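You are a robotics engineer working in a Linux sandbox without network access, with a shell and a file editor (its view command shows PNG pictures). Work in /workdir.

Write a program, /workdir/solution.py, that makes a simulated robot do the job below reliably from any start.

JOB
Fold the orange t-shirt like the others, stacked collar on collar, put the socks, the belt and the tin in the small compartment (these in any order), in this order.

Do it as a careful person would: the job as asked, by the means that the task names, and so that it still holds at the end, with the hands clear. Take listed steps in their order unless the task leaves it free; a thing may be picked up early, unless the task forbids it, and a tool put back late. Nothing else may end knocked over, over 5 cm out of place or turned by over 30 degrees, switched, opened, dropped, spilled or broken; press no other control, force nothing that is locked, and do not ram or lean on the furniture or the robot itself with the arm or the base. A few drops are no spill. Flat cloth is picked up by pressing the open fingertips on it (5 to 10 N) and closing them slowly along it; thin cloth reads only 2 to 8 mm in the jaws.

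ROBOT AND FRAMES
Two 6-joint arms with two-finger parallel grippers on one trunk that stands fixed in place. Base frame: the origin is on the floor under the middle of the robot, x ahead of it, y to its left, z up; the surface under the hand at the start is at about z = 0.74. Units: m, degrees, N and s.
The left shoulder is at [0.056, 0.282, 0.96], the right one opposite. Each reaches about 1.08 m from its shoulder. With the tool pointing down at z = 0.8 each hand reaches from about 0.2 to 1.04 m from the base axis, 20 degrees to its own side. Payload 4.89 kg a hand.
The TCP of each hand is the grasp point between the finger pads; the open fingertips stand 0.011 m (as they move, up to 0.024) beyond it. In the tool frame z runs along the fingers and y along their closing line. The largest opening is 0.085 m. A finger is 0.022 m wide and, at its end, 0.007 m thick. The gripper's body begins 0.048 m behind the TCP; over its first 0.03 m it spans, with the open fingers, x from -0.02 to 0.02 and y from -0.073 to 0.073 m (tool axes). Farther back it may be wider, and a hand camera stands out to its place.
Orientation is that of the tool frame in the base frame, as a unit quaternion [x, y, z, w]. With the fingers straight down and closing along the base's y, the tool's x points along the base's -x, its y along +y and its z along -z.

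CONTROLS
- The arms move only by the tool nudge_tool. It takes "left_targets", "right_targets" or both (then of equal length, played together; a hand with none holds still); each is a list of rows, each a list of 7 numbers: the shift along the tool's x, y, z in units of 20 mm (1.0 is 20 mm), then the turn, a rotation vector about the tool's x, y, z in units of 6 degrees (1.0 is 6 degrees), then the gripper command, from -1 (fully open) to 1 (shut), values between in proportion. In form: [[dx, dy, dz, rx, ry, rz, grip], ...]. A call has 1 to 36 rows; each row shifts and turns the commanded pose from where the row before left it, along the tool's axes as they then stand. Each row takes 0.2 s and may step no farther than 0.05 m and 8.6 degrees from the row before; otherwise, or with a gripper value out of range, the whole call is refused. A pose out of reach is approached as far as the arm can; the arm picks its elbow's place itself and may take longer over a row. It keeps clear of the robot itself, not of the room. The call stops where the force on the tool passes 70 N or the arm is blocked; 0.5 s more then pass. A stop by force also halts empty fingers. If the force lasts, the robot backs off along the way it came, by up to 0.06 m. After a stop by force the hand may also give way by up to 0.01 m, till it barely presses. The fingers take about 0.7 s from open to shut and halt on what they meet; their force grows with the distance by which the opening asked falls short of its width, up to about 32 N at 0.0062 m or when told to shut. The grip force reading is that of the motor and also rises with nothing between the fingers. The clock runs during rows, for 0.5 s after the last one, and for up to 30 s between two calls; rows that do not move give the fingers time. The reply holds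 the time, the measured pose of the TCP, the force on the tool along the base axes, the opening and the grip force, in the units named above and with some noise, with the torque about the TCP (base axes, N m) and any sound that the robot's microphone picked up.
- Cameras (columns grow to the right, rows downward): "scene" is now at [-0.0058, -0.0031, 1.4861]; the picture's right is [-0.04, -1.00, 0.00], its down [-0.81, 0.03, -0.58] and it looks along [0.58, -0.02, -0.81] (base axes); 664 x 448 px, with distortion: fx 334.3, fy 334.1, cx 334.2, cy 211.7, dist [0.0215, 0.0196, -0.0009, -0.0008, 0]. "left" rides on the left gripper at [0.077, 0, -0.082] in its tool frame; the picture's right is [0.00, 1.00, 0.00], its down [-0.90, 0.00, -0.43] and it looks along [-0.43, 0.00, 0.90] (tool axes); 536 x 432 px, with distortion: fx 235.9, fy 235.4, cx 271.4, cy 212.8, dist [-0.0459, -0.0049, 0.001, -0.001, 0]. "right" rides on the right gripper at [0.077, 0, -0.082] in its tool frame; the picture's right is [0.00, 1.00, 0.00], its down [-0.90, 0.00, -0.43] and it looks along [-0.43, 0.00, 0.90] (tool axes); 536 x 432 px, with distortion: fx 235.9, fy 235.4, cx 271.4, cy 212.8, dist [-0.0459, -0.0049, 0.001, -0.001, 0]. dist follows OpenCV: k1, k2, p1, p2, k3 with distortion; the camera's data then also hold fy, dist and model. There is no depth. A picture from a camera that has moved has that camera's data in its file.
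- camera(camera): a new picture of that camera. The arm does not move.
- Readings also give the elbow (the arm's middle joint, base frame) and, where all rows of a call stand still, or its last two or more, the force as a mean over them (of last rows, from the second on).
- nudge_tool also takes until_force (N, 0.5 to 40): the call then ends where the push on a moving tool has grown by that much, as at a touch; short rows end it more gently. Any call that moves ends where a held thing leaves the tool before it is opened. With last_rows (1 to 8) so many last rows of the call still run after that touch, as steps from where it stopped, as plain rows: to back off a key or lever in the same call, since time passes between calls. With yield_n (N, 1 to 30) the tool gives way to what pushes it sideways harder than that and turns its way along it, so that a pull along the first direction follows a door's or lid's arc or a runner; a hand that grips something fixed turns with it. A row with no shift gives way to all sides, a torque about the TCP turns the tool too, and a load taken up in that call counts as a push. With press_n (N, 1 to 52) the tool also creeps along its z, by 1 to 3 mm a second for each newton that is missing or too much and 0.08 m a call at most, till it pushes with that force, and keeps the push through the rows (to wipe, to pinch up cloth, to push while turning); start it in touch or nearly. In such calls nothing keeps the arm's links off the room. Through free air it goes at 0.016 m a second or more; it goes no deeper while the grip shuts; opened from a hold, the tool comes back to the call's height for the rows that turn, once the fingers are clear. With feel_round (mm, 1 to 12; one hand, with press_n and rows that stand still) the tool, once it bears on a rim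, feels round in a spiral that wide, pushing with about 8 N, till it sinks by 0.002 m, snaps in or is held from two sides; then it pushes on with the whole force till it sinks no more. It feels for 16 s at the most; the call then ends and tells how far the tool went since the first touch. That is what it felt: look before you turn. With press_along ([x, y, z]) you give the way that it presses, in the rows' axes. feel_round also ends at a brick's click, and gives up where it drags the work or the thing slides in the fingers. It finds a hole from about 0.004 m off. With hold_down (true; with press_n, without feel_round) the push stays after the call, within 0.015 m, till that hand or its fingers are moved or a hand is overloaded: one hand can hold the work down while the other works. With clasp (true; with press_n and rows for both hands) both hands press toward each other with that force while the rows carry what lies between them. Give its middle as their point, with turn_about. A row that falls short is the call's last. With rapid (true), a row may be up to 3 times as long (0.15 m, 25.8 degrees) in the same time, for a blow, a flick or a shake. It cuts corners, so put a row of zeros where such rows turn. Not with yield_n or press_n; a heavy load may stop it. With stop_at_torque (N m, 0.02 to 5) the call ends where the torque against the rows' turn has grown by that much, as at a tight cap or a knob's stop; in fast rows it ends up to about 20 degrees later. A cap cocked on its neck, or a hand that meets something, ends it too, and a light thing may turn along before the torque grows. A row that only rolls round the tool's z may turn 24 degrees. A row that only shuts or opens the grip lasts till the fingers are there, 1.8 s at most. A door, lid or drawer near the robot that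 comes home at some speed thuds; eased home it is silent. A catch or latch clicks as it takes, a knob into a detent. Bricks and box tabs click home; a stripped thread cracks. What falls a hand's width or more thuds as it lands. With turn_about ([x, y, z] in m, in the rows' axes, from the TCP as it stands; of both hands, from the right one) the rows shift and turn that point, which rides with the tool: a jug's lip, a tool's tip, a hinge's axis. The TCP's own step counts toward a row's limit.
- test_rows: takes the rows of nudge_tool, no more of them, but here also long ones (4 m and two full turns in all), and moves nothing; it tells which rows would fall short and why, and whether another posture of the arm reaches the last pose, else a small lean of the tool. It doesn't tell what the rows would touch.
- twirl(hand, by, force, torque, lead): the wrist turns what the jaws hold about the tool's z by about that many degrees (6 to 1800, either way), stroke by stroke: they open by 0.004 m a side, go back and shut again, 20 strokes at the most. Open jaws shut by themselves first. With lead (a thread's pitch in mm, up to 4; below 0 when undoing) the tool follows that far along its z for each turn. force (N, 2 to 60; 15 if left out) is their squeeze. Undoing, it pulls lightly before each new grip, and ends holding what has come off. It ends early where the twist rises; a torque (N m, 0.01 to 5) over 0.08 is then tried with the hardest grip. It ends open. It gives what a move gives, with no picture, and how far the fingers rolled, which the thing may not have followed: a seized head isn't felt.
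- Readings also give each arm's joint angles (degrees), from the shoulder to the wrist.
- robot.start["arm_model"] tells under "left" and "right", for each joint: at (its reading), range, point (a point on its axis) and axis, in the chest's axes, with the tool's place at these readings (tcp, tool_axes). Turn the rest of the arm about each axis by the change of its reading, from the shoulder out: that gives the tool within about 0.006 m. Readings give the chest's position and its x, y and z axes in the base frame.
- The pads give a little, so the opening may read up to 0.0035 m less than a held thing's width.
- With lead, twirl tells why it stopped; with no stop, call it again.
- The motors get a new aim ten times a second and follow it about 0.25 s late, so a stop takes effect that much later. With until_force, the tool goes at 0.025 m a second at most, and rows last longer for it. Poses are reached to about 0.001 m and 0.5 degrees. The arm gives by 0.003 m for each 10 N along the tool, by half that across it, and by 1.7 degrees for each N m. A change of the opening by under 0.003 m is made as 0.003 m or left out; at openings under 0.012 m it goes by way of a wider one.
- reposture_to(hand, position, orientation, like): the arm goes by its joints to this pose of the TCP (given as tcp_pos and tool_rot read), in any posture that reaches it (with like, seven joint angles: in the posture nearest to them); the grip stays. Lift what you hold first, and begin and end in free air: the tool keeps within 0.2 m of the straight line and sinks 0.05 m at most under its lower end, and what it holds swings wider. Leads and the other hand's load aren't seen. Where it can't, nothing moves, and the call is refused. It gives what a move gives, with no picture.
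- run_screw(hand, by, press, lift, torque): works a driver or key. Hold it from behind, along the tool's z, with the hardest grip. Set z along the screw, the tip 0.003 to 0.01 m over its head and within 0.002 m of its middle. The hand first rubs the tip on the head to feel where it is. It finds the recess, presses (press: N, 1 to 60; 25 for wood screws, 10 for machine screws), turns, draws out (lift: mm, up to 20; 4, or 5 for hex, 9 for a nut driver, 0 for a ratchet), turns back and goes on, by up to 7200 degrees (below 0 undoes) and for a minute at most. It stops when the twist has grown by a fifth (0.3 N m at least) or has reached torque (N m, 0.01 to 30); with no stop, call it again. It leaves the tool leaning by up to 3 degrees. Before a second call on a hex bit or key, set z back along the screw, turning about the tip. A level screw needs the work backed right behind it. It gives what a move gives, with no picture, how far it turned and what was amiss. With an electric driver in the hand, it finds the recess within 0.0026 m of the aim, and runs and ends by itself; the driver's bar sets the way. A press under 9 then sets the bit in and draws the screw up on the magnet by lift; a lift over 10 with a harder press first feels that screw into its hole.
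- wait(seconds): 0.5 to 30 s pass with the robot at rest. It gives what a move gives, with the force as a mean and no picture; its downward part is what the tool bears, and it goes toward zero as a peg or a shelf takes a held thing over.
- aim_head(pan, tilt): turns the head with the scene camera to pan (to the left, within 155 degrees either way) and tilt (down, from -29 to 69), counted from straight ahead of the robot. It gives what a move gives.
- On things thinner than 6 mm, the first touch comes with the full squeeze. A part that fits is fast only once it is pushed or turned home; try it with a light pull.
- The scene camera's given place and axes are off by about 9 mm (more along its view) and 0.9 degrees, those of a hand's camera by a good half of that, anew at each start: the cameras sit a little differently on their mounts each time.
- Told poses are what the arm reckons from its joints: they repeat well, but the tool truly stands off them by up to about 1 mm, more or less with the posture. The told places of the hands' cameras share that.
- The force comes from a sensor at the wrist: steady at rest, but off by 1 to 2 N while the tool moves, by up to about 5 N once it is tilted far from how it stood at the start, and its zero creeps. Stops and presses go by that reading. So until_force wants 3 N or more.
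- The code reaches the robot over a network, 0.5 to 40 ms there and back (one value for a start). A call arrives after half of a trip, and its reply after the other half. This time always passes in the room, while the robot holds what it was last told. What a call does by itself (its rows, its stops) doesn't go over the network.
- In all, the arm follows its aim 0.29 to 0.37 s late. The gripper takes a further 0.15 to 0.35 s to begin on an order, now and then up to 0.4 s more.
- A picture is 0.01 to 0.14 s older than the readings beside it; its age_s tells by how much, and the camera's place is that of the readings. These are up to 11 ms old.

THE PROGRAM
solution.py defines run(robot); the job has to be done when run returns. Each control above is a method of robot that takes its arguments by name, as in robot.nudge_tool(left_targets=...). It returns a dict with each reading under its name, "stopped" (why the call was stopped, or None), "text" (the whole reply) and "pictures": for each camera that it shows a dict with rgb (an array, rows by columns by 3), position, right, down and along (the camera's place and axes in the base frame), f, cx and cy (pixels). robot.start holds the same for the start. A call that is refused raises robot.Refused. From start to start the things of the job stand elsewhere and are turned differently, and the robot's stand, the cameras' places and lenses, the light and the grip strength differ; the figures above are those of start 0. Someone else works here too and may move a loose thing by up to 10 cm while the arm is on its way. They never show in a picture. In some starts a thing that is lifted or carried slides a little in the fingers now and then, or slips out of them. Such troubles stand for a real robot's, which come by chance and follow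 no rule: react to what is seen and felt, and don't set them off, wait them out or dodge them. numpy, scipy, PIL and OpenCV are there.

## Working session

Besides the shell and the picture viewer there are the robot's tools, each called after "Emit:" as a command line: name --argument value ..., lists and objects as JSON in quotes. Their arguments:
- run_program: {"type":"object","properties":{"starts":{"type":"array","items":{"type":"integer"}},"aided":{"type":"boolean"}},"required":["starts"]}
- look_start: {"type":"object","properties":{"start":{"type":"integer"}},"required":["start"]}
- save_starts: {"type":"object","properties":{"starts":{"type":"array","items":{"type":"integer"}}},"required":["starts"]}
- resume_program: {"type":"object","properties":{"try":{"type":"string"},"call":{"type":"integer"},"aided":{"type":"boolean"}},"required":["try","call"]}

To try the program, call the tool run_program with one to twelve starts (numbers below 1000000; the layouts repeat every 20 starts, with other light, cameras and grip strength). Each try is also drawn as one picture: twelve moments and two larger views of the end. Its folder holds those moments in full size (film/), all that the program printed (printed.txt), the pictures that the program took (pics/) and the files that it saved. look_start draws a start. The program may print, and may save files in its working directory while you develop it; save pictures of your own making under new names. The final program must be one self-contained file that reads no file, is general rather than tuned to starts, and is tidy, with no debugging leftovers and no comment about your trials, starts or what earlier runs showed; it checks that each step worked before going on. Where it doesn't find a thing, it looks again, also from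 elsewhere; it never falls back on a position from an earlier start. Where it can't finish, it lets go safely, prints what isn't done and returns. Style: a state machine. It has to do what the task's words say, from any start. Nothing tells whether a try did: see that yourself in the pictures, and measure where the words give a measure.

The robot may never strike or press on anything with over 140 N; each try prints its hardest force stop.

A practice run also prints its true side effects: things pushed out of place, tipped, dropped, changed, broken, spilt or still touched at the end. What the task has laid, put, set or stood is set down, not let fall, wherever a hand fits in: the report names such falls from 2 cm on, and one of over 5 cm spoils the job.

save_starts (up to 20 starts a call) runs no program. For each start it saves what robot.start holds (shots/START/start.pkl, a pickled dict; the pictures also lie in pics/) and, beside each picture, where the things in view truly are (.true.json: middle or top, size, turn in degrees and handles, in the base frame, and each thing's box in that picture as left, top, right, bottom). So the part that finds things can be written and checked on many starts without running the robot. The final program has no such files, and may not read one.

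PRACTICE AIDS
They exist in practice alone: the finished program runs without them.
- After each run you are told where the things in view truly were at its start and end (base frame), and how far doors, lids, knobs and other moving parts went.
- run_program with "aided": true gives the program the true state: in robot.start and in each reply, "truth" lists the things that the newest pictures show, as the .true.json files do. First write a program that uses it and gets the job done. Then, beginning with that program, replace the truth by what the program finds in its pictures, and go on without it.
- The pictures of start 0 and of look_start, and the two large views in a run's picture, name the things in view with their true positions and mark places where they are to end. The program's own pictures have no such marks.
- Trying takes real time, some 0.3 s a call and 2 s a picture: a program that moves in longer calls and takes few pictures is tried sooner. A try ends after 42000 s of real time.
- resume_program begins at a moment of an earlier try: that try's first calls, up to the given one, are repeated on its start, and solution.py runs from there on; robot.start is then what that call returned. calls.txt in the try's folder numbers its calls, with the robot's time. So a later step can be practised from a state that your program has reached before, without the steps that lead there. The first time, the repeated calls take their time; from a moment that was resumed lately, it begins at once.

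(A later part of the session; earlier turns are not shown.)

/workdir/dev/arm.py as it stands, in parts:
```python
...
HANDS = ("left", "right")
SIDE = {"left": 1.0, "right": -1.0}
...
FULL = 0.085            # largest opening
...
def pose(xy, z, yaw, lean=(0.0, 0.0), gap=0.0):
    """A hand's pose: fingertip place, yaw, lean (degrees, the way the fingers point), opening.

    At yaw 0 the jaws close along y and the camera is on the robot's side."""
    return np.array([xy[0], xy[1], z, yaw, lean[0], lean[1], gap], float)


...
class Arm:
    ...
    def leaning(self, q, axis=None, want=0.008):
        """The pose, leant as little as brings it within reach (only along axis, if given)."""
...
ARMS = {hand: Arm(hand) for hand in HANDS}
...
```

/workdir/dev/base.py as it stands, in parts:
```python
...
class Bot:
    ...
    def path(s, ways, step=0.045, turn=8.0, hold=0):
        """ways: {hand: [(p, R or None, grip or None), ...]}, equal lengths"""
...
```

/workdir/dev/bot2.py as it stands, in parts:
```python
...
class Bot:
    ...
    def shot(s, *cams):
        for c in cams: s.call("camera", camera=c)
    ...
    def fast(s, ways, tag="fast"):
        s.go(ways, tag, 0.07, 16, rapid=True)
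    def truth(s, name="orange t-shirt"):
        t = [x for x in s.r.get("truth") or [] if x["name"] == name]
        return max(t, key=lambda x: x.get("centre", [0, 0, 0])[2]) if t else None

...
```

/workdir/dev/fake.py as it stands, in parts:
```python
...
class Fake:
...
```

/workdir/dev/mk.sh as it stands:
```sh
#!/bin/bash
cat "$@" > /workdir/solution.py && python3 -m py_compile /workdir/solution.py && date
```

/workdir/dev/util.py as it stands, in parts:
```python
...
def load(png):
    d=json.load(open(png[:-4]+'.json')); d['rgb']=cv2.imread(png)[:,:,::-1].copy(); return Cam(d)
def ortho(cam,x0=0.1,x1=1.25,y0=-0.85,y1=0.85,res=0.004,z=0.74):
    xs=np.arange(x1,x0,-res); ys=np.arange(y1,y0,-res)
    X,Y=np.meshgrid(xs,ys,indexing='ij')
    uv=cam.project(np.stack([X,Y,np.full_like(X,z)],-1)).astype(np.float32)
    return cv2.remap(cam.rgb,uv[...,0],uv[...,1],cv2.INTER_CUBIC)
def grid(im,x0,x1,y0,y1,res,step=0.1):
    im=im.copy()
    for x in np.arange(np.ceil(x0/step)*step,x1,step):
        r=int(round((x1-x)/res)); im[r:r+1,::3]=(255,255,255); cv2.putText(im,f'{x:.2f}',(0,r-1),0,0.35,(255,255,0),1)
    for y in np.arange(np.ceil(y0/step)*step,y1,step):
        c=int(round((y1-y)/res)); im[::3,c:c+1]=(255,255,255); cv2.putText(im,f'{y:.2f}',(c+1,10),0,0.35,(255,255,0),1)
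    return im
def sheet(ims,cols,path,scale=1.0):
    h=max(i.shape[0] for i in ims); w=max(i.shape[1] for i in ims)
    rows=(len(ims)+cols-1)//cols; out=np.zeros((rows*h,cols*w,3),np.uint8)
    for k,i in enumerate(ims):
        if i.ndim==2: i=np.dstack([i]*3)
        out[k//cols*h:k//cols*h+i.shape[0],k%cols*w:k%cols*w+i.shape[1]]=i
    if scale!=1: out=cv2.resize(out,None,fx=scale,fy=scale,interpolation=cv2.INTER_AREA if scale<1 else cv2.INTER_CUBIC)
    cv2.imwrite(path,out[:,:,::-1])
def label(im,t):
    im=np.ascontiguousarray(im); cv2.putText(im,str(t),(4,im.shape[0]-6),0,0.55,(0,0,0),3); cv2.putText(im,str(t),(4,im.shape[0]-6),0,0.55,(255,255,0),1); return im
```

View /tmp/a.png

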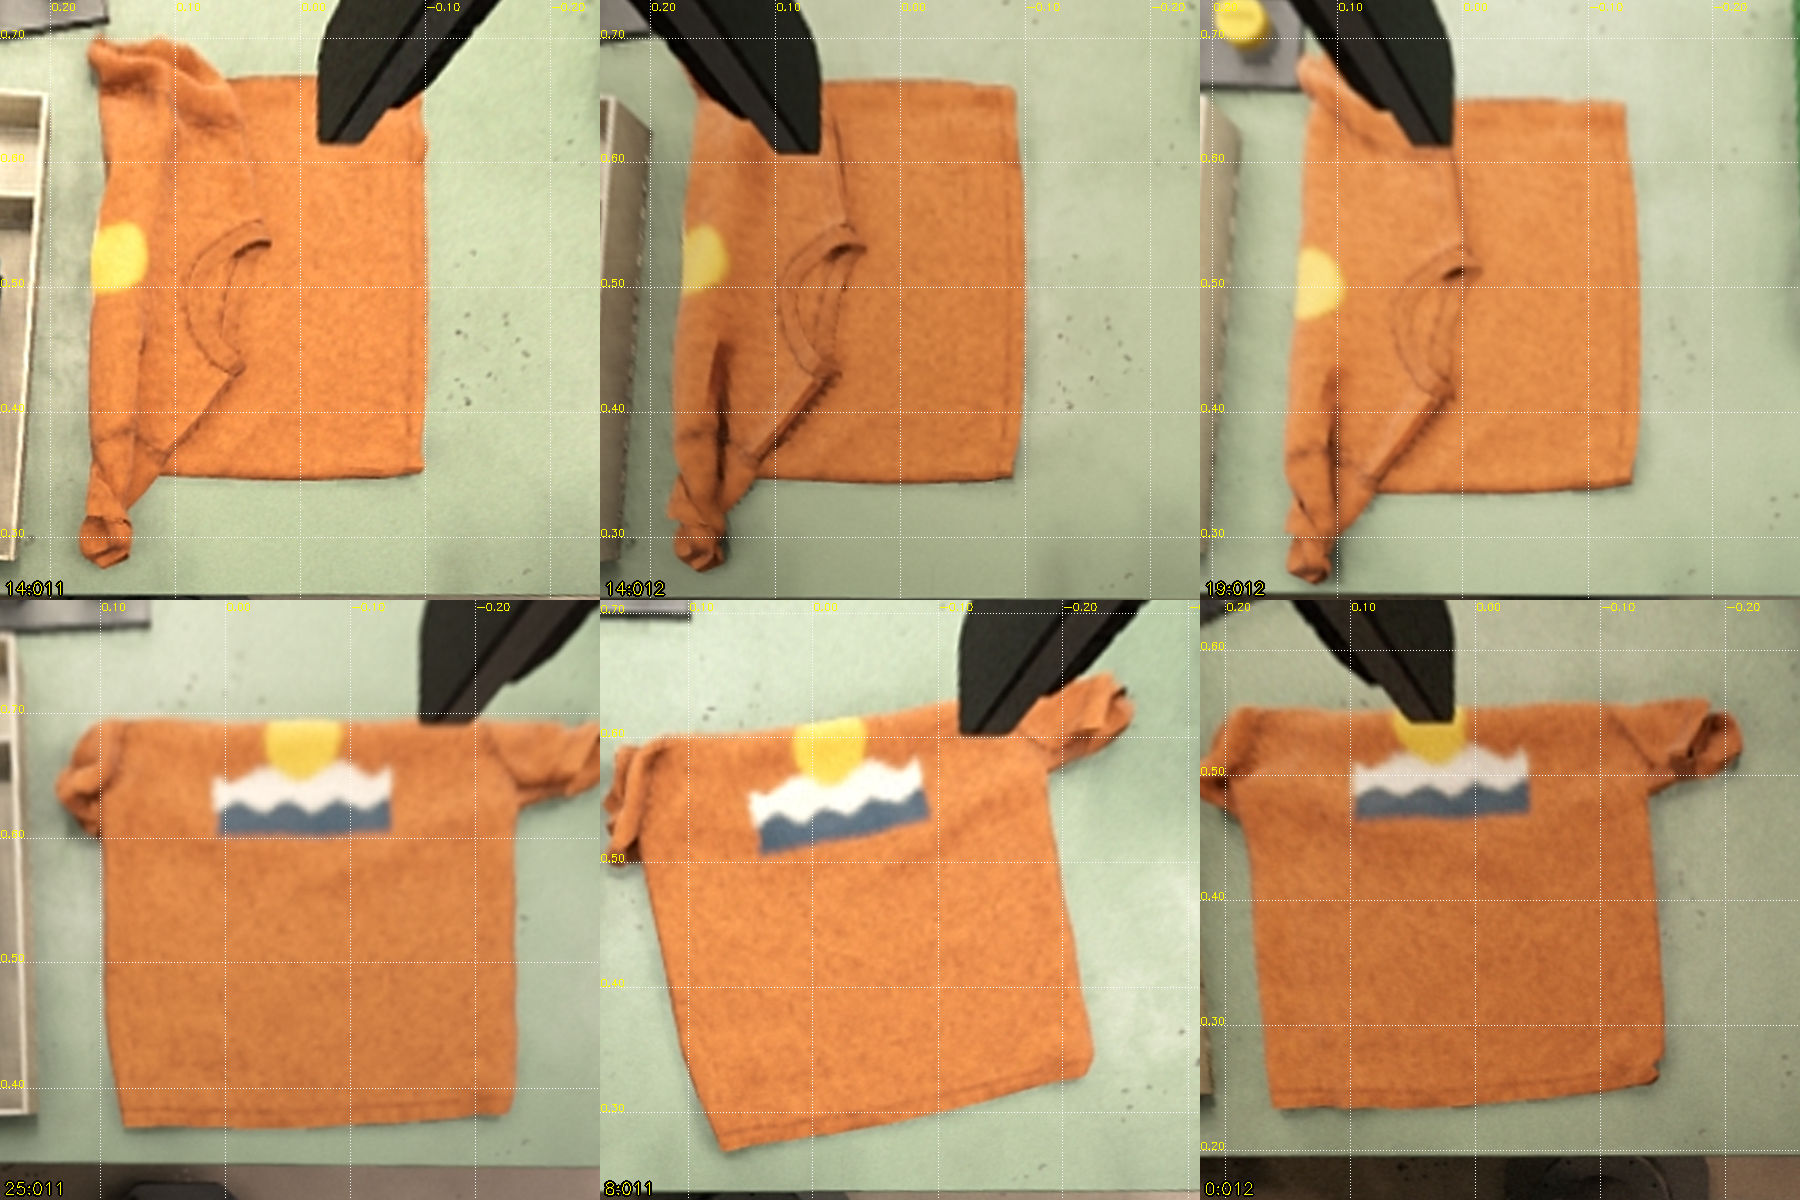

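```bash
cd /workdir/dev; for s in 8 28 25 0 19; do echo -n "$s "; grep -E "^variant|^strip" ../runs/007_start$s/log.txt | tr '\n' ' '; grep "TRUTH side-1" ../runs/007_start$s/log.txt | grep -oE "'centre': [^]]*]|'top_z': [0-9.]*" | tr '\n' ' '; echo; done; python3 - <<'E'
from util import *
d='/workdir/runs/007_start25/pics/'
ims=[]
for n in ('069_left','070_right'):
    c=load(d+n+'.png'); a=(0.36,0.70,0.11,0.45,0.0006)
    ims.append(label(grid(ortho(c,*a,0.805),*a,0.05),n))
c=load(d+'054_left.png'); a=(0.36,0.70,0.11,0.45,0.0006)
ims.append(label(grid(ortho(c,*a,0.786),*a,0.05),'pile'))
for n in ('062_scene','063_left','064_right'):
    c=load(d+n+'.png'); im=c.rgb[60:250,100:300] if 'scene' in n else c.rgb[90:330,150:390]
    ims.append(label(cv2.resize(im,(567,567),interpolation=cv2.INTER_CUBIC),n))
sheet(ims,3,'/tmp/a.png')
E
ls ../runs/007_start25/film
```

```text
8 variant (0, 'along', 0, 0.15, 0.01, 'H1', 'edge') strip [[-0.397, -0.101], [0.001, -0.073], [-0.015, 0.095], [-0.427, 0.067]] 'centre': [0.531, -0.089, 0.75] 'top_z': 0.771 
28 variant (1, 'along', 35, 0.15, 0.01, 'H2', 'edge') strip [[-0.419, -0.086], [-0.004, -0.086], [-0.012, 0.087], [-0.428, 0.059]] 'centre': [0.538, -0.101, 0.75] 'top_z': 0.77 
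25 variant (1, 'along', 35, 0.17, 0.025, 'H1', 'along') strip [[-0.421, -0.09], [-0.005, -0.083], [-0.006, 0.077], [-0.426, 0.084]] 'centre': [0.633, -0.112, 0.749] 'top_z': 0.769 
0 variant (0, 'along', 35, 0.15, 0.01, 'H2', 'side') strip [[-0.006, -0.074], [-0.014, 0.087], [-0.426, 0.086], [-0.415, -0.083]] 'centre': [0.451, -0.021, 0.75] 'top_z': 0.776 
19 variant (0, 'along', 20, 0.16, 0.02, 'H2', 'side') strip [[-0.007, -0.082], [0.002, 0.075], [-0.423, 0.068], [-0.416, -0.08]] 'centre': [0.501, -0.047, 0.748] 'top_z': 0.767 
00_0s.png
01_9s.png
02_16s.png
03_27s.png
04_36s.png
05_44s.png
06_49s.png
07_61s.png
08_69s.png
09_80s.png
10_88s.png
11_93s.png
```

View /tmp/a.png

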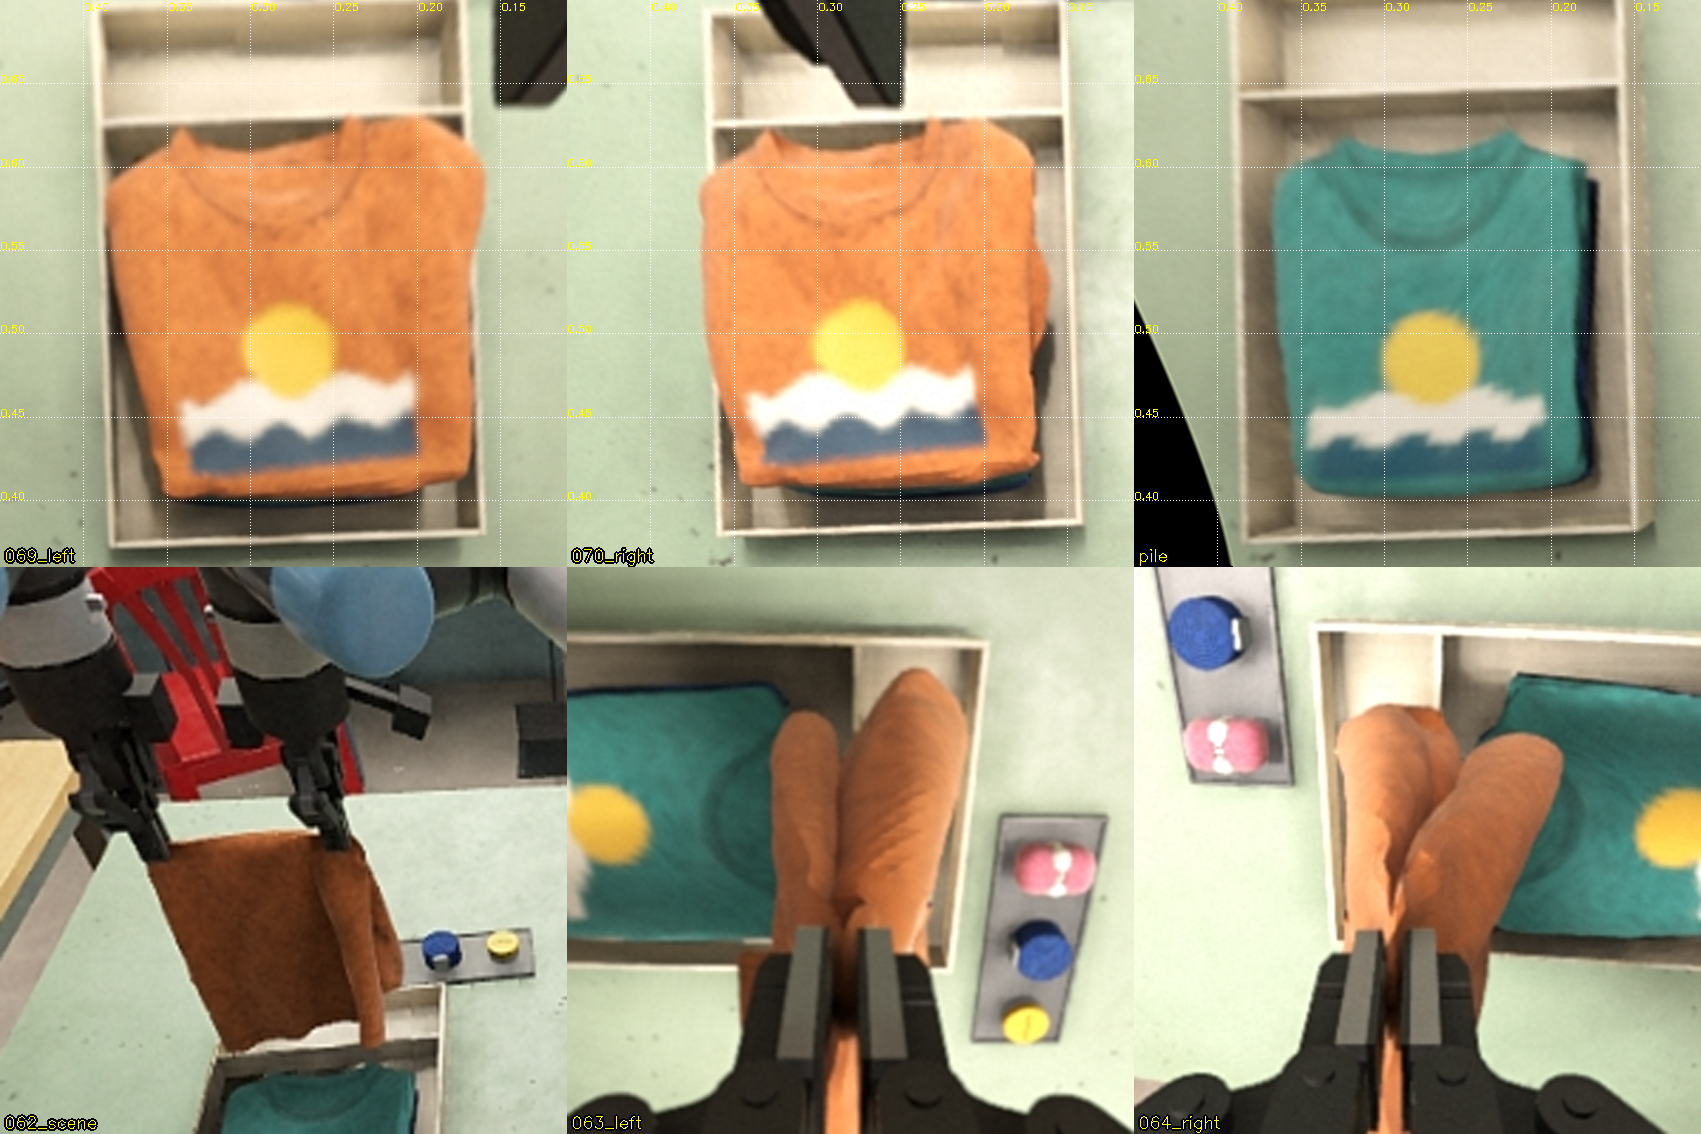

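Emit:
save_starts --starts '[20,21,22,23,24,26,27,29,30,31,32,33,35,36,37,38,39,48,50,53]'

```text
shots/20: start.pkl, pics/000_scene.true.json, pics/000_right.true.json, pics/000_left.true.json
shots/21: start.pkl, pics/000_scene.true.json, pics/000_right.true.json, pics/000_left.true.json
shots/22: start.pkl, pics/000_scene.true.json, pics/000_right.true.json, pics/000_left.true.json
shots/23: start.pkl, pics/000_scene.true.json, pics/000_right.true.json, pics/000_left.true.json
shots/24: start.pkl, pics/000_scene.true.json, pics/000_right.true.json, pics/000_left.true.json
shots/26: start.pkl, pics/000_scene.true.json, pics/000_right.true.json, pics/000_left.true.json
shots/27: start.pkl, pics/000_scene.true.json, pics/000_right.true.json, pics/000_left.true.json
shots/29: start.pkl, pics/000_scene.true.json, pics/000_right.true.json, pics/000_left.true.json
shots/30: start.pkl, pics/000_scene.true.json, pics/000_right.true.json, pics/000_left.true.json
shots/31: start.pkl, pics/000_scene.true.json, pics/000_right.true.json, pics/000_left.true.json
shots/32: start.pkl, pics/000_scene.true.json, pics/000_right.true.json, pics/000_left.true.json
shots/33: start.pkl, pics/000_scene.true.json, pics/000_right.true.json, pics/000_left.true.json
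shots/35: start.pkl, pics/000_scene.true.json, pics/000_right.true.json, pics/000_left.true.json
shots/36: start.pkl, pics/000_scene.true.json, pics/000_right.true.json, pics/000_left.true.json
shots/37: start.pkl, pics/000_scene.true.json, pics/000_right.true.json, pics/000_left.true.json
shots/38: start.pkl, pics/000_scene.true.json, pics/000_right.true.json, pics/000_left.true.json
shots/39: start.pkl, pics/000_scene.true.json, pics/000_right.true.json, pics/000_left.true.json
shots/48: start.pkl, pics/000_scene.true.json, pics/000_right.true.json, pics/000_left.true.json
shots/50: start.pkl, pics/000_scene.true.json, pics/000_right.true.json, pics/000_left.true.json
shots/53: start.pkl, pics/000_scene.true.json, pics/000_right.true.json, pics/000_left.true.json
```

```bash
cd /workdir/dev
python3 - <<'E'
from util import *
ims=[]
S=sorted(int(x) for x in os.listdir('/workdir/shots') if x.isdigit())
print(S)
for s in S:
    if s<20 and s not in (1,13): continue
    for c in ('scene','left'):
        ims.append(label(cv2.resize(load(f'/workdir/shots/{s}/pics/000_{c}.png').rgb,(240,176),interpolation=cv2.INTER_AREA),s))
sheet(ims,8,'/tmp/a.png')
E
```

```text
[0, 1, 2, 3, 4, 5, 6, 7, 8, 9, 10, 11, 12, 13, 14, 15, 16, 17, 18, 19, 20, 21, 22, 23, 24, 26, 27, 29, 30, 31, 32, 33, 35, 36, 37, 38, 39, 48, 50, 53]
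```

View /tmp/a.png

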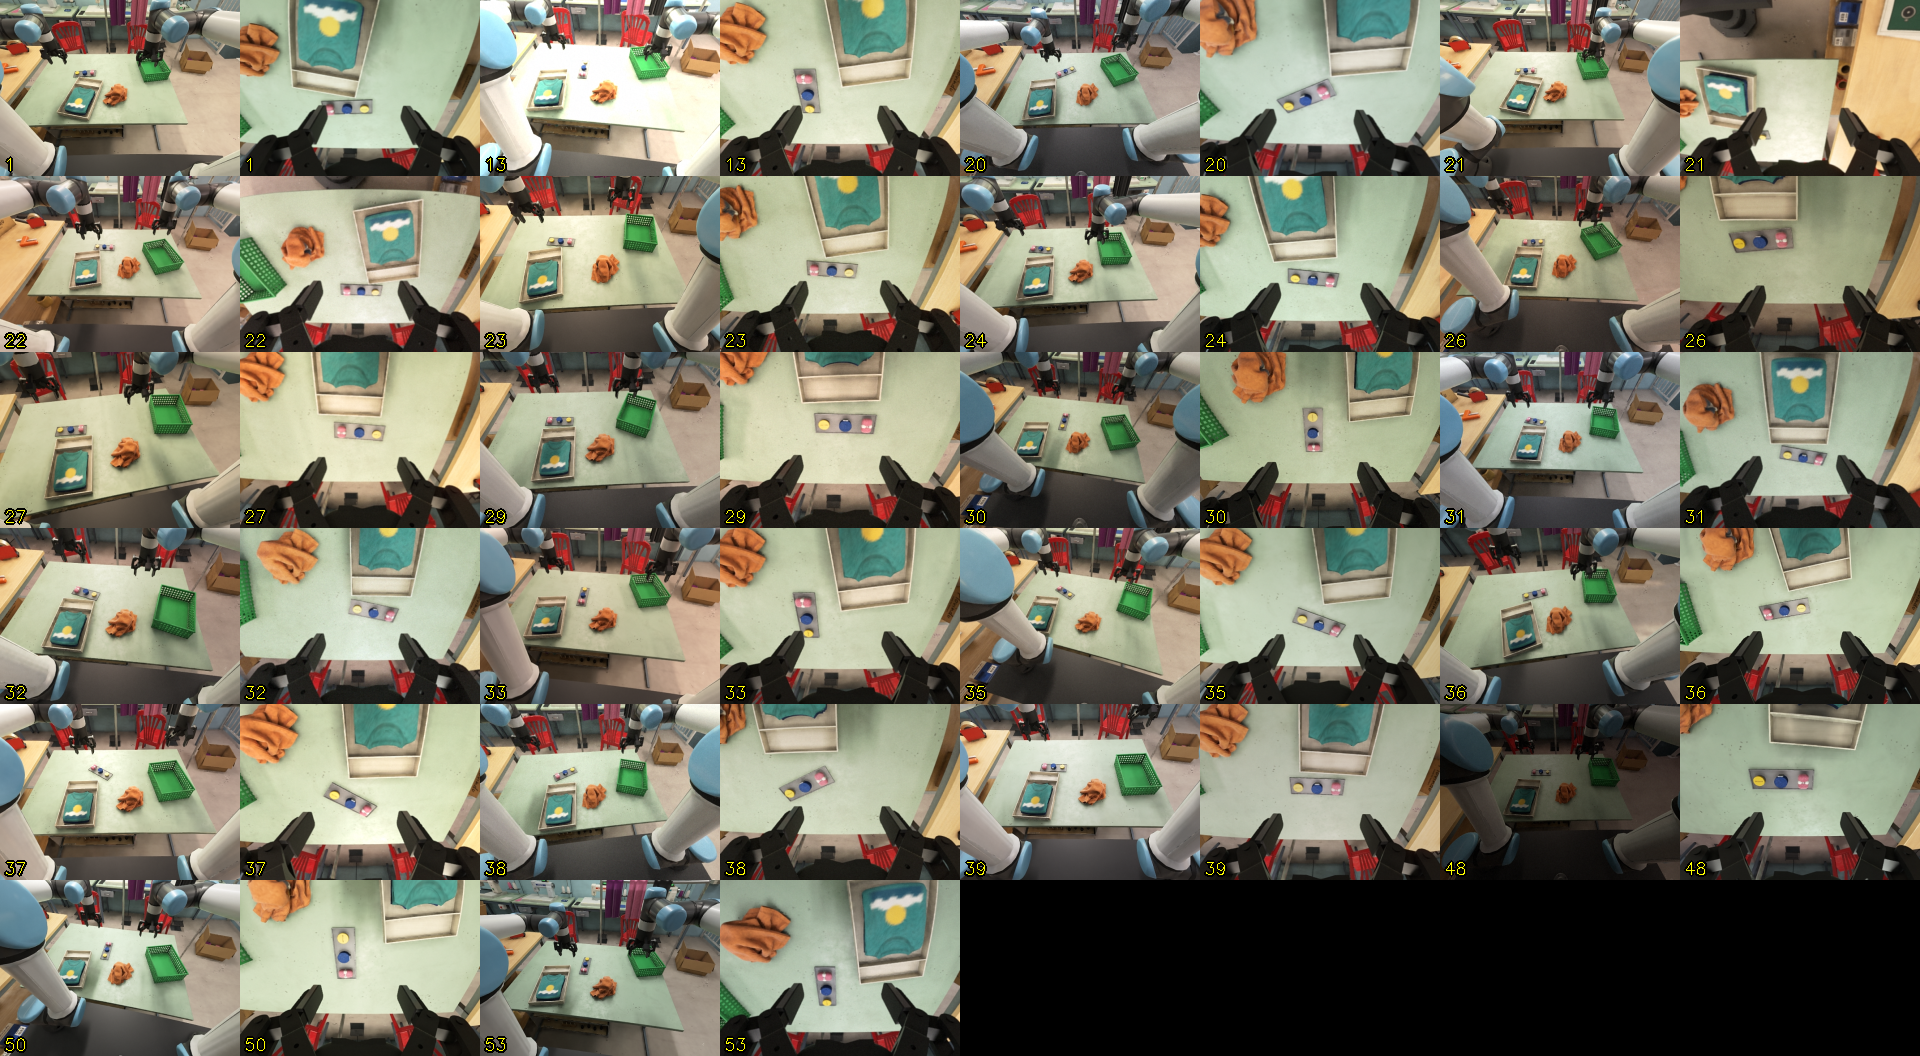

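```bash
cd /workdir/dev; python3 - <<'E'
from util import *
S=sorted(int(x) for x in os.listdir('/workdir/shots') if x.isdigit())
P=[];B=[]
for s in S:
    d=pickle.load(open(f'/workdir/shots/{s}/start.pkl','rb'))
    P.append(d['left_tcp_pos']+d['right_tcp_pos']+d['left_tool_rot'][:1]+d['right_tool_rot'][:1]+[d['left_grip_width']]+list(d['chest position']))
    B.append([np.percentile(d['pictures'][c]['rgb'][...,1],75) for c in ('scene','left','right')]+[d['pictures'][c]['f'] for c in ('scene','left','right')])
P=np.array(P);B=np.array(B); np.set_printoptions(precision=3,suppress=True,linewidth=200)
print(P.min(0),P.max(0),sep='\n'); print(np.sort(B[:,0]),np.sort(B[:,1]),np.sort(B[:,2]),B[:,3:].min(0),B[:,3:].max(0),sep='\n'); print(d.keys(), d['pictures']['left'].keys())
E
cat > e6.py <<'E'

def run(robot):
    b = Bot(robot)
    for x, y, z, yaw in ((0.42, 0.2, 1.1, 0), (0.55, 0.12, 1.08, -90), (0.55, 0.26, 1.08, 90), (0.62, 0.25, 1.0, 0)):
        b.fast({h: [pose((x, SIDE[h] * y), z, SIDE[h] * yaw, gap=FULL)] for h in HANDS}, "view")
        b.shot("left", "right")
    b.shot("scene")
    t = b.truth("gift box")
    if t:
        c = np.array(t["centre"][:2])
        for du, z, yaw in ((0.02, 1.05, 0), (0.14, 0.95, -150)):
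            b.fast({"left": [ARMS["left"].leaning(pose(c + [du, 0], z, yaw, gap=FULL))], "right": [pose((0.45, -0.2), 1.08, 0, gap=FULL)]}, "box")
            b.shot("left")
    t = b.truth("extras tray")
    if t:
        c = np.array(t["centre"][:2])
        b.fast({"left": [ARMS["left"].leaning(pose(c, 0.89, -150, gap=FULL))]}, "tray")
        b.shot("left")
E
./mk.sh arm.py bot2.py e6.py; python3 - <<'E'
import os,sys; sys.path.insert(0,'/workdir/dev')
from fake import *
os.chdir('/tmp')
for s in list(range(20))+[21]:
    open('log.txt','w'); m=load(); m.run(Fake(s))
    L=open('log.txt').read().splitlines()
    print(s,min(float(x.split('slack ')[1].split()[0]) for x in L),min(float(x.split('clear ')[1].split()[0]) for x in L),end='; ')
E
```

```text
[ 0.364  0.193  1.009  0.496 -0.361  1.012 -0.004 -0.001  0.085 -0.    -0.     0.96 ]
[ 0.707  0.654  1.114  0.674 -0.03   1.116  0.002  0.002  0.085  0.     0.     0.96 ]
[ 60. 137. 144. 144. 148. 148. 156. 158. 158. 160. 162. 163. 163. 168. 170. 172. 172. 174. 175. 175. 175. 177. 178. 178. 180. 183. 185. 186. 187. 187. 188. 189. 190. 190. 191. 191. 195. 198. 199.
 254.]
[165. 168. 170. 177. 177. 179. 186. 186. 187. 189. 190. 195. 196. 196. 197. 200. 201. 203. 203. 203. 204. 204. 204. 207. 208. 208. 209. 209. 210. 212. 215. 217. 220. 222. 222. 226. 228. 229. 235.
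 251.]
[148. 148. 153. 157. 158. 165. 166. 168. 170. 171. 172. 173. 173. 175. 179. 180. 184. 186. 188. 189. 191. 191. 194. 194. 197. 197. 199. 201. 201. 205. 205. 210. 210. 212. 214. 216. 220. 223. 228.
 232.]
[256.  235.9 235.9]
[362.8 235.9 235.9]
dict_keys(['stopped', 'text', 'time_s', 'left_tcp_pos', 'left_tool_rot', 'left_wrist_force', 'left_torque', 'left_grip_width', 'left_gripper_force', 'left_joint angles', 'left_elbow', 'right_tcp_pos', 'right_tool_rot', 'right_wrist_force', 'right_torque', 'right_grip_width', 'right_gripper_force', 'right_joint angles', 'right_elbow', 'chest position', 'chest axes', 'head pan, tilt', 'pictures', 'arm_model']) dict_keys(['position', 'right', 'down', 'along', 'f', 'cx', 'cy', 'fy', 'dist', 'model', 'age_s', 'rgb'])
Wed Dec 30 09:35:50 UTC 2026
0 0.037 0.11; 1 0.044 0.11; 2 0.052 0.11; 3 0.032 0.11; 4 0.04 0.11; 5 0.062 0.11; 6 0.051 0.11; 7 0.074 0.11; 8 0.047 0.11; 9 0.055 0.11; 10 0.011 0.11; 11 0.056 0.11; 12 0.026 0.11; 13 0.01 0.11; 14 0.042 0.11; 15 0.01 0.11; 16 0.083 0.11; 17 0.055 0.11; 18 0.07 0.11; 19 0.048 0.11; 21 0.172 0.11; 
```

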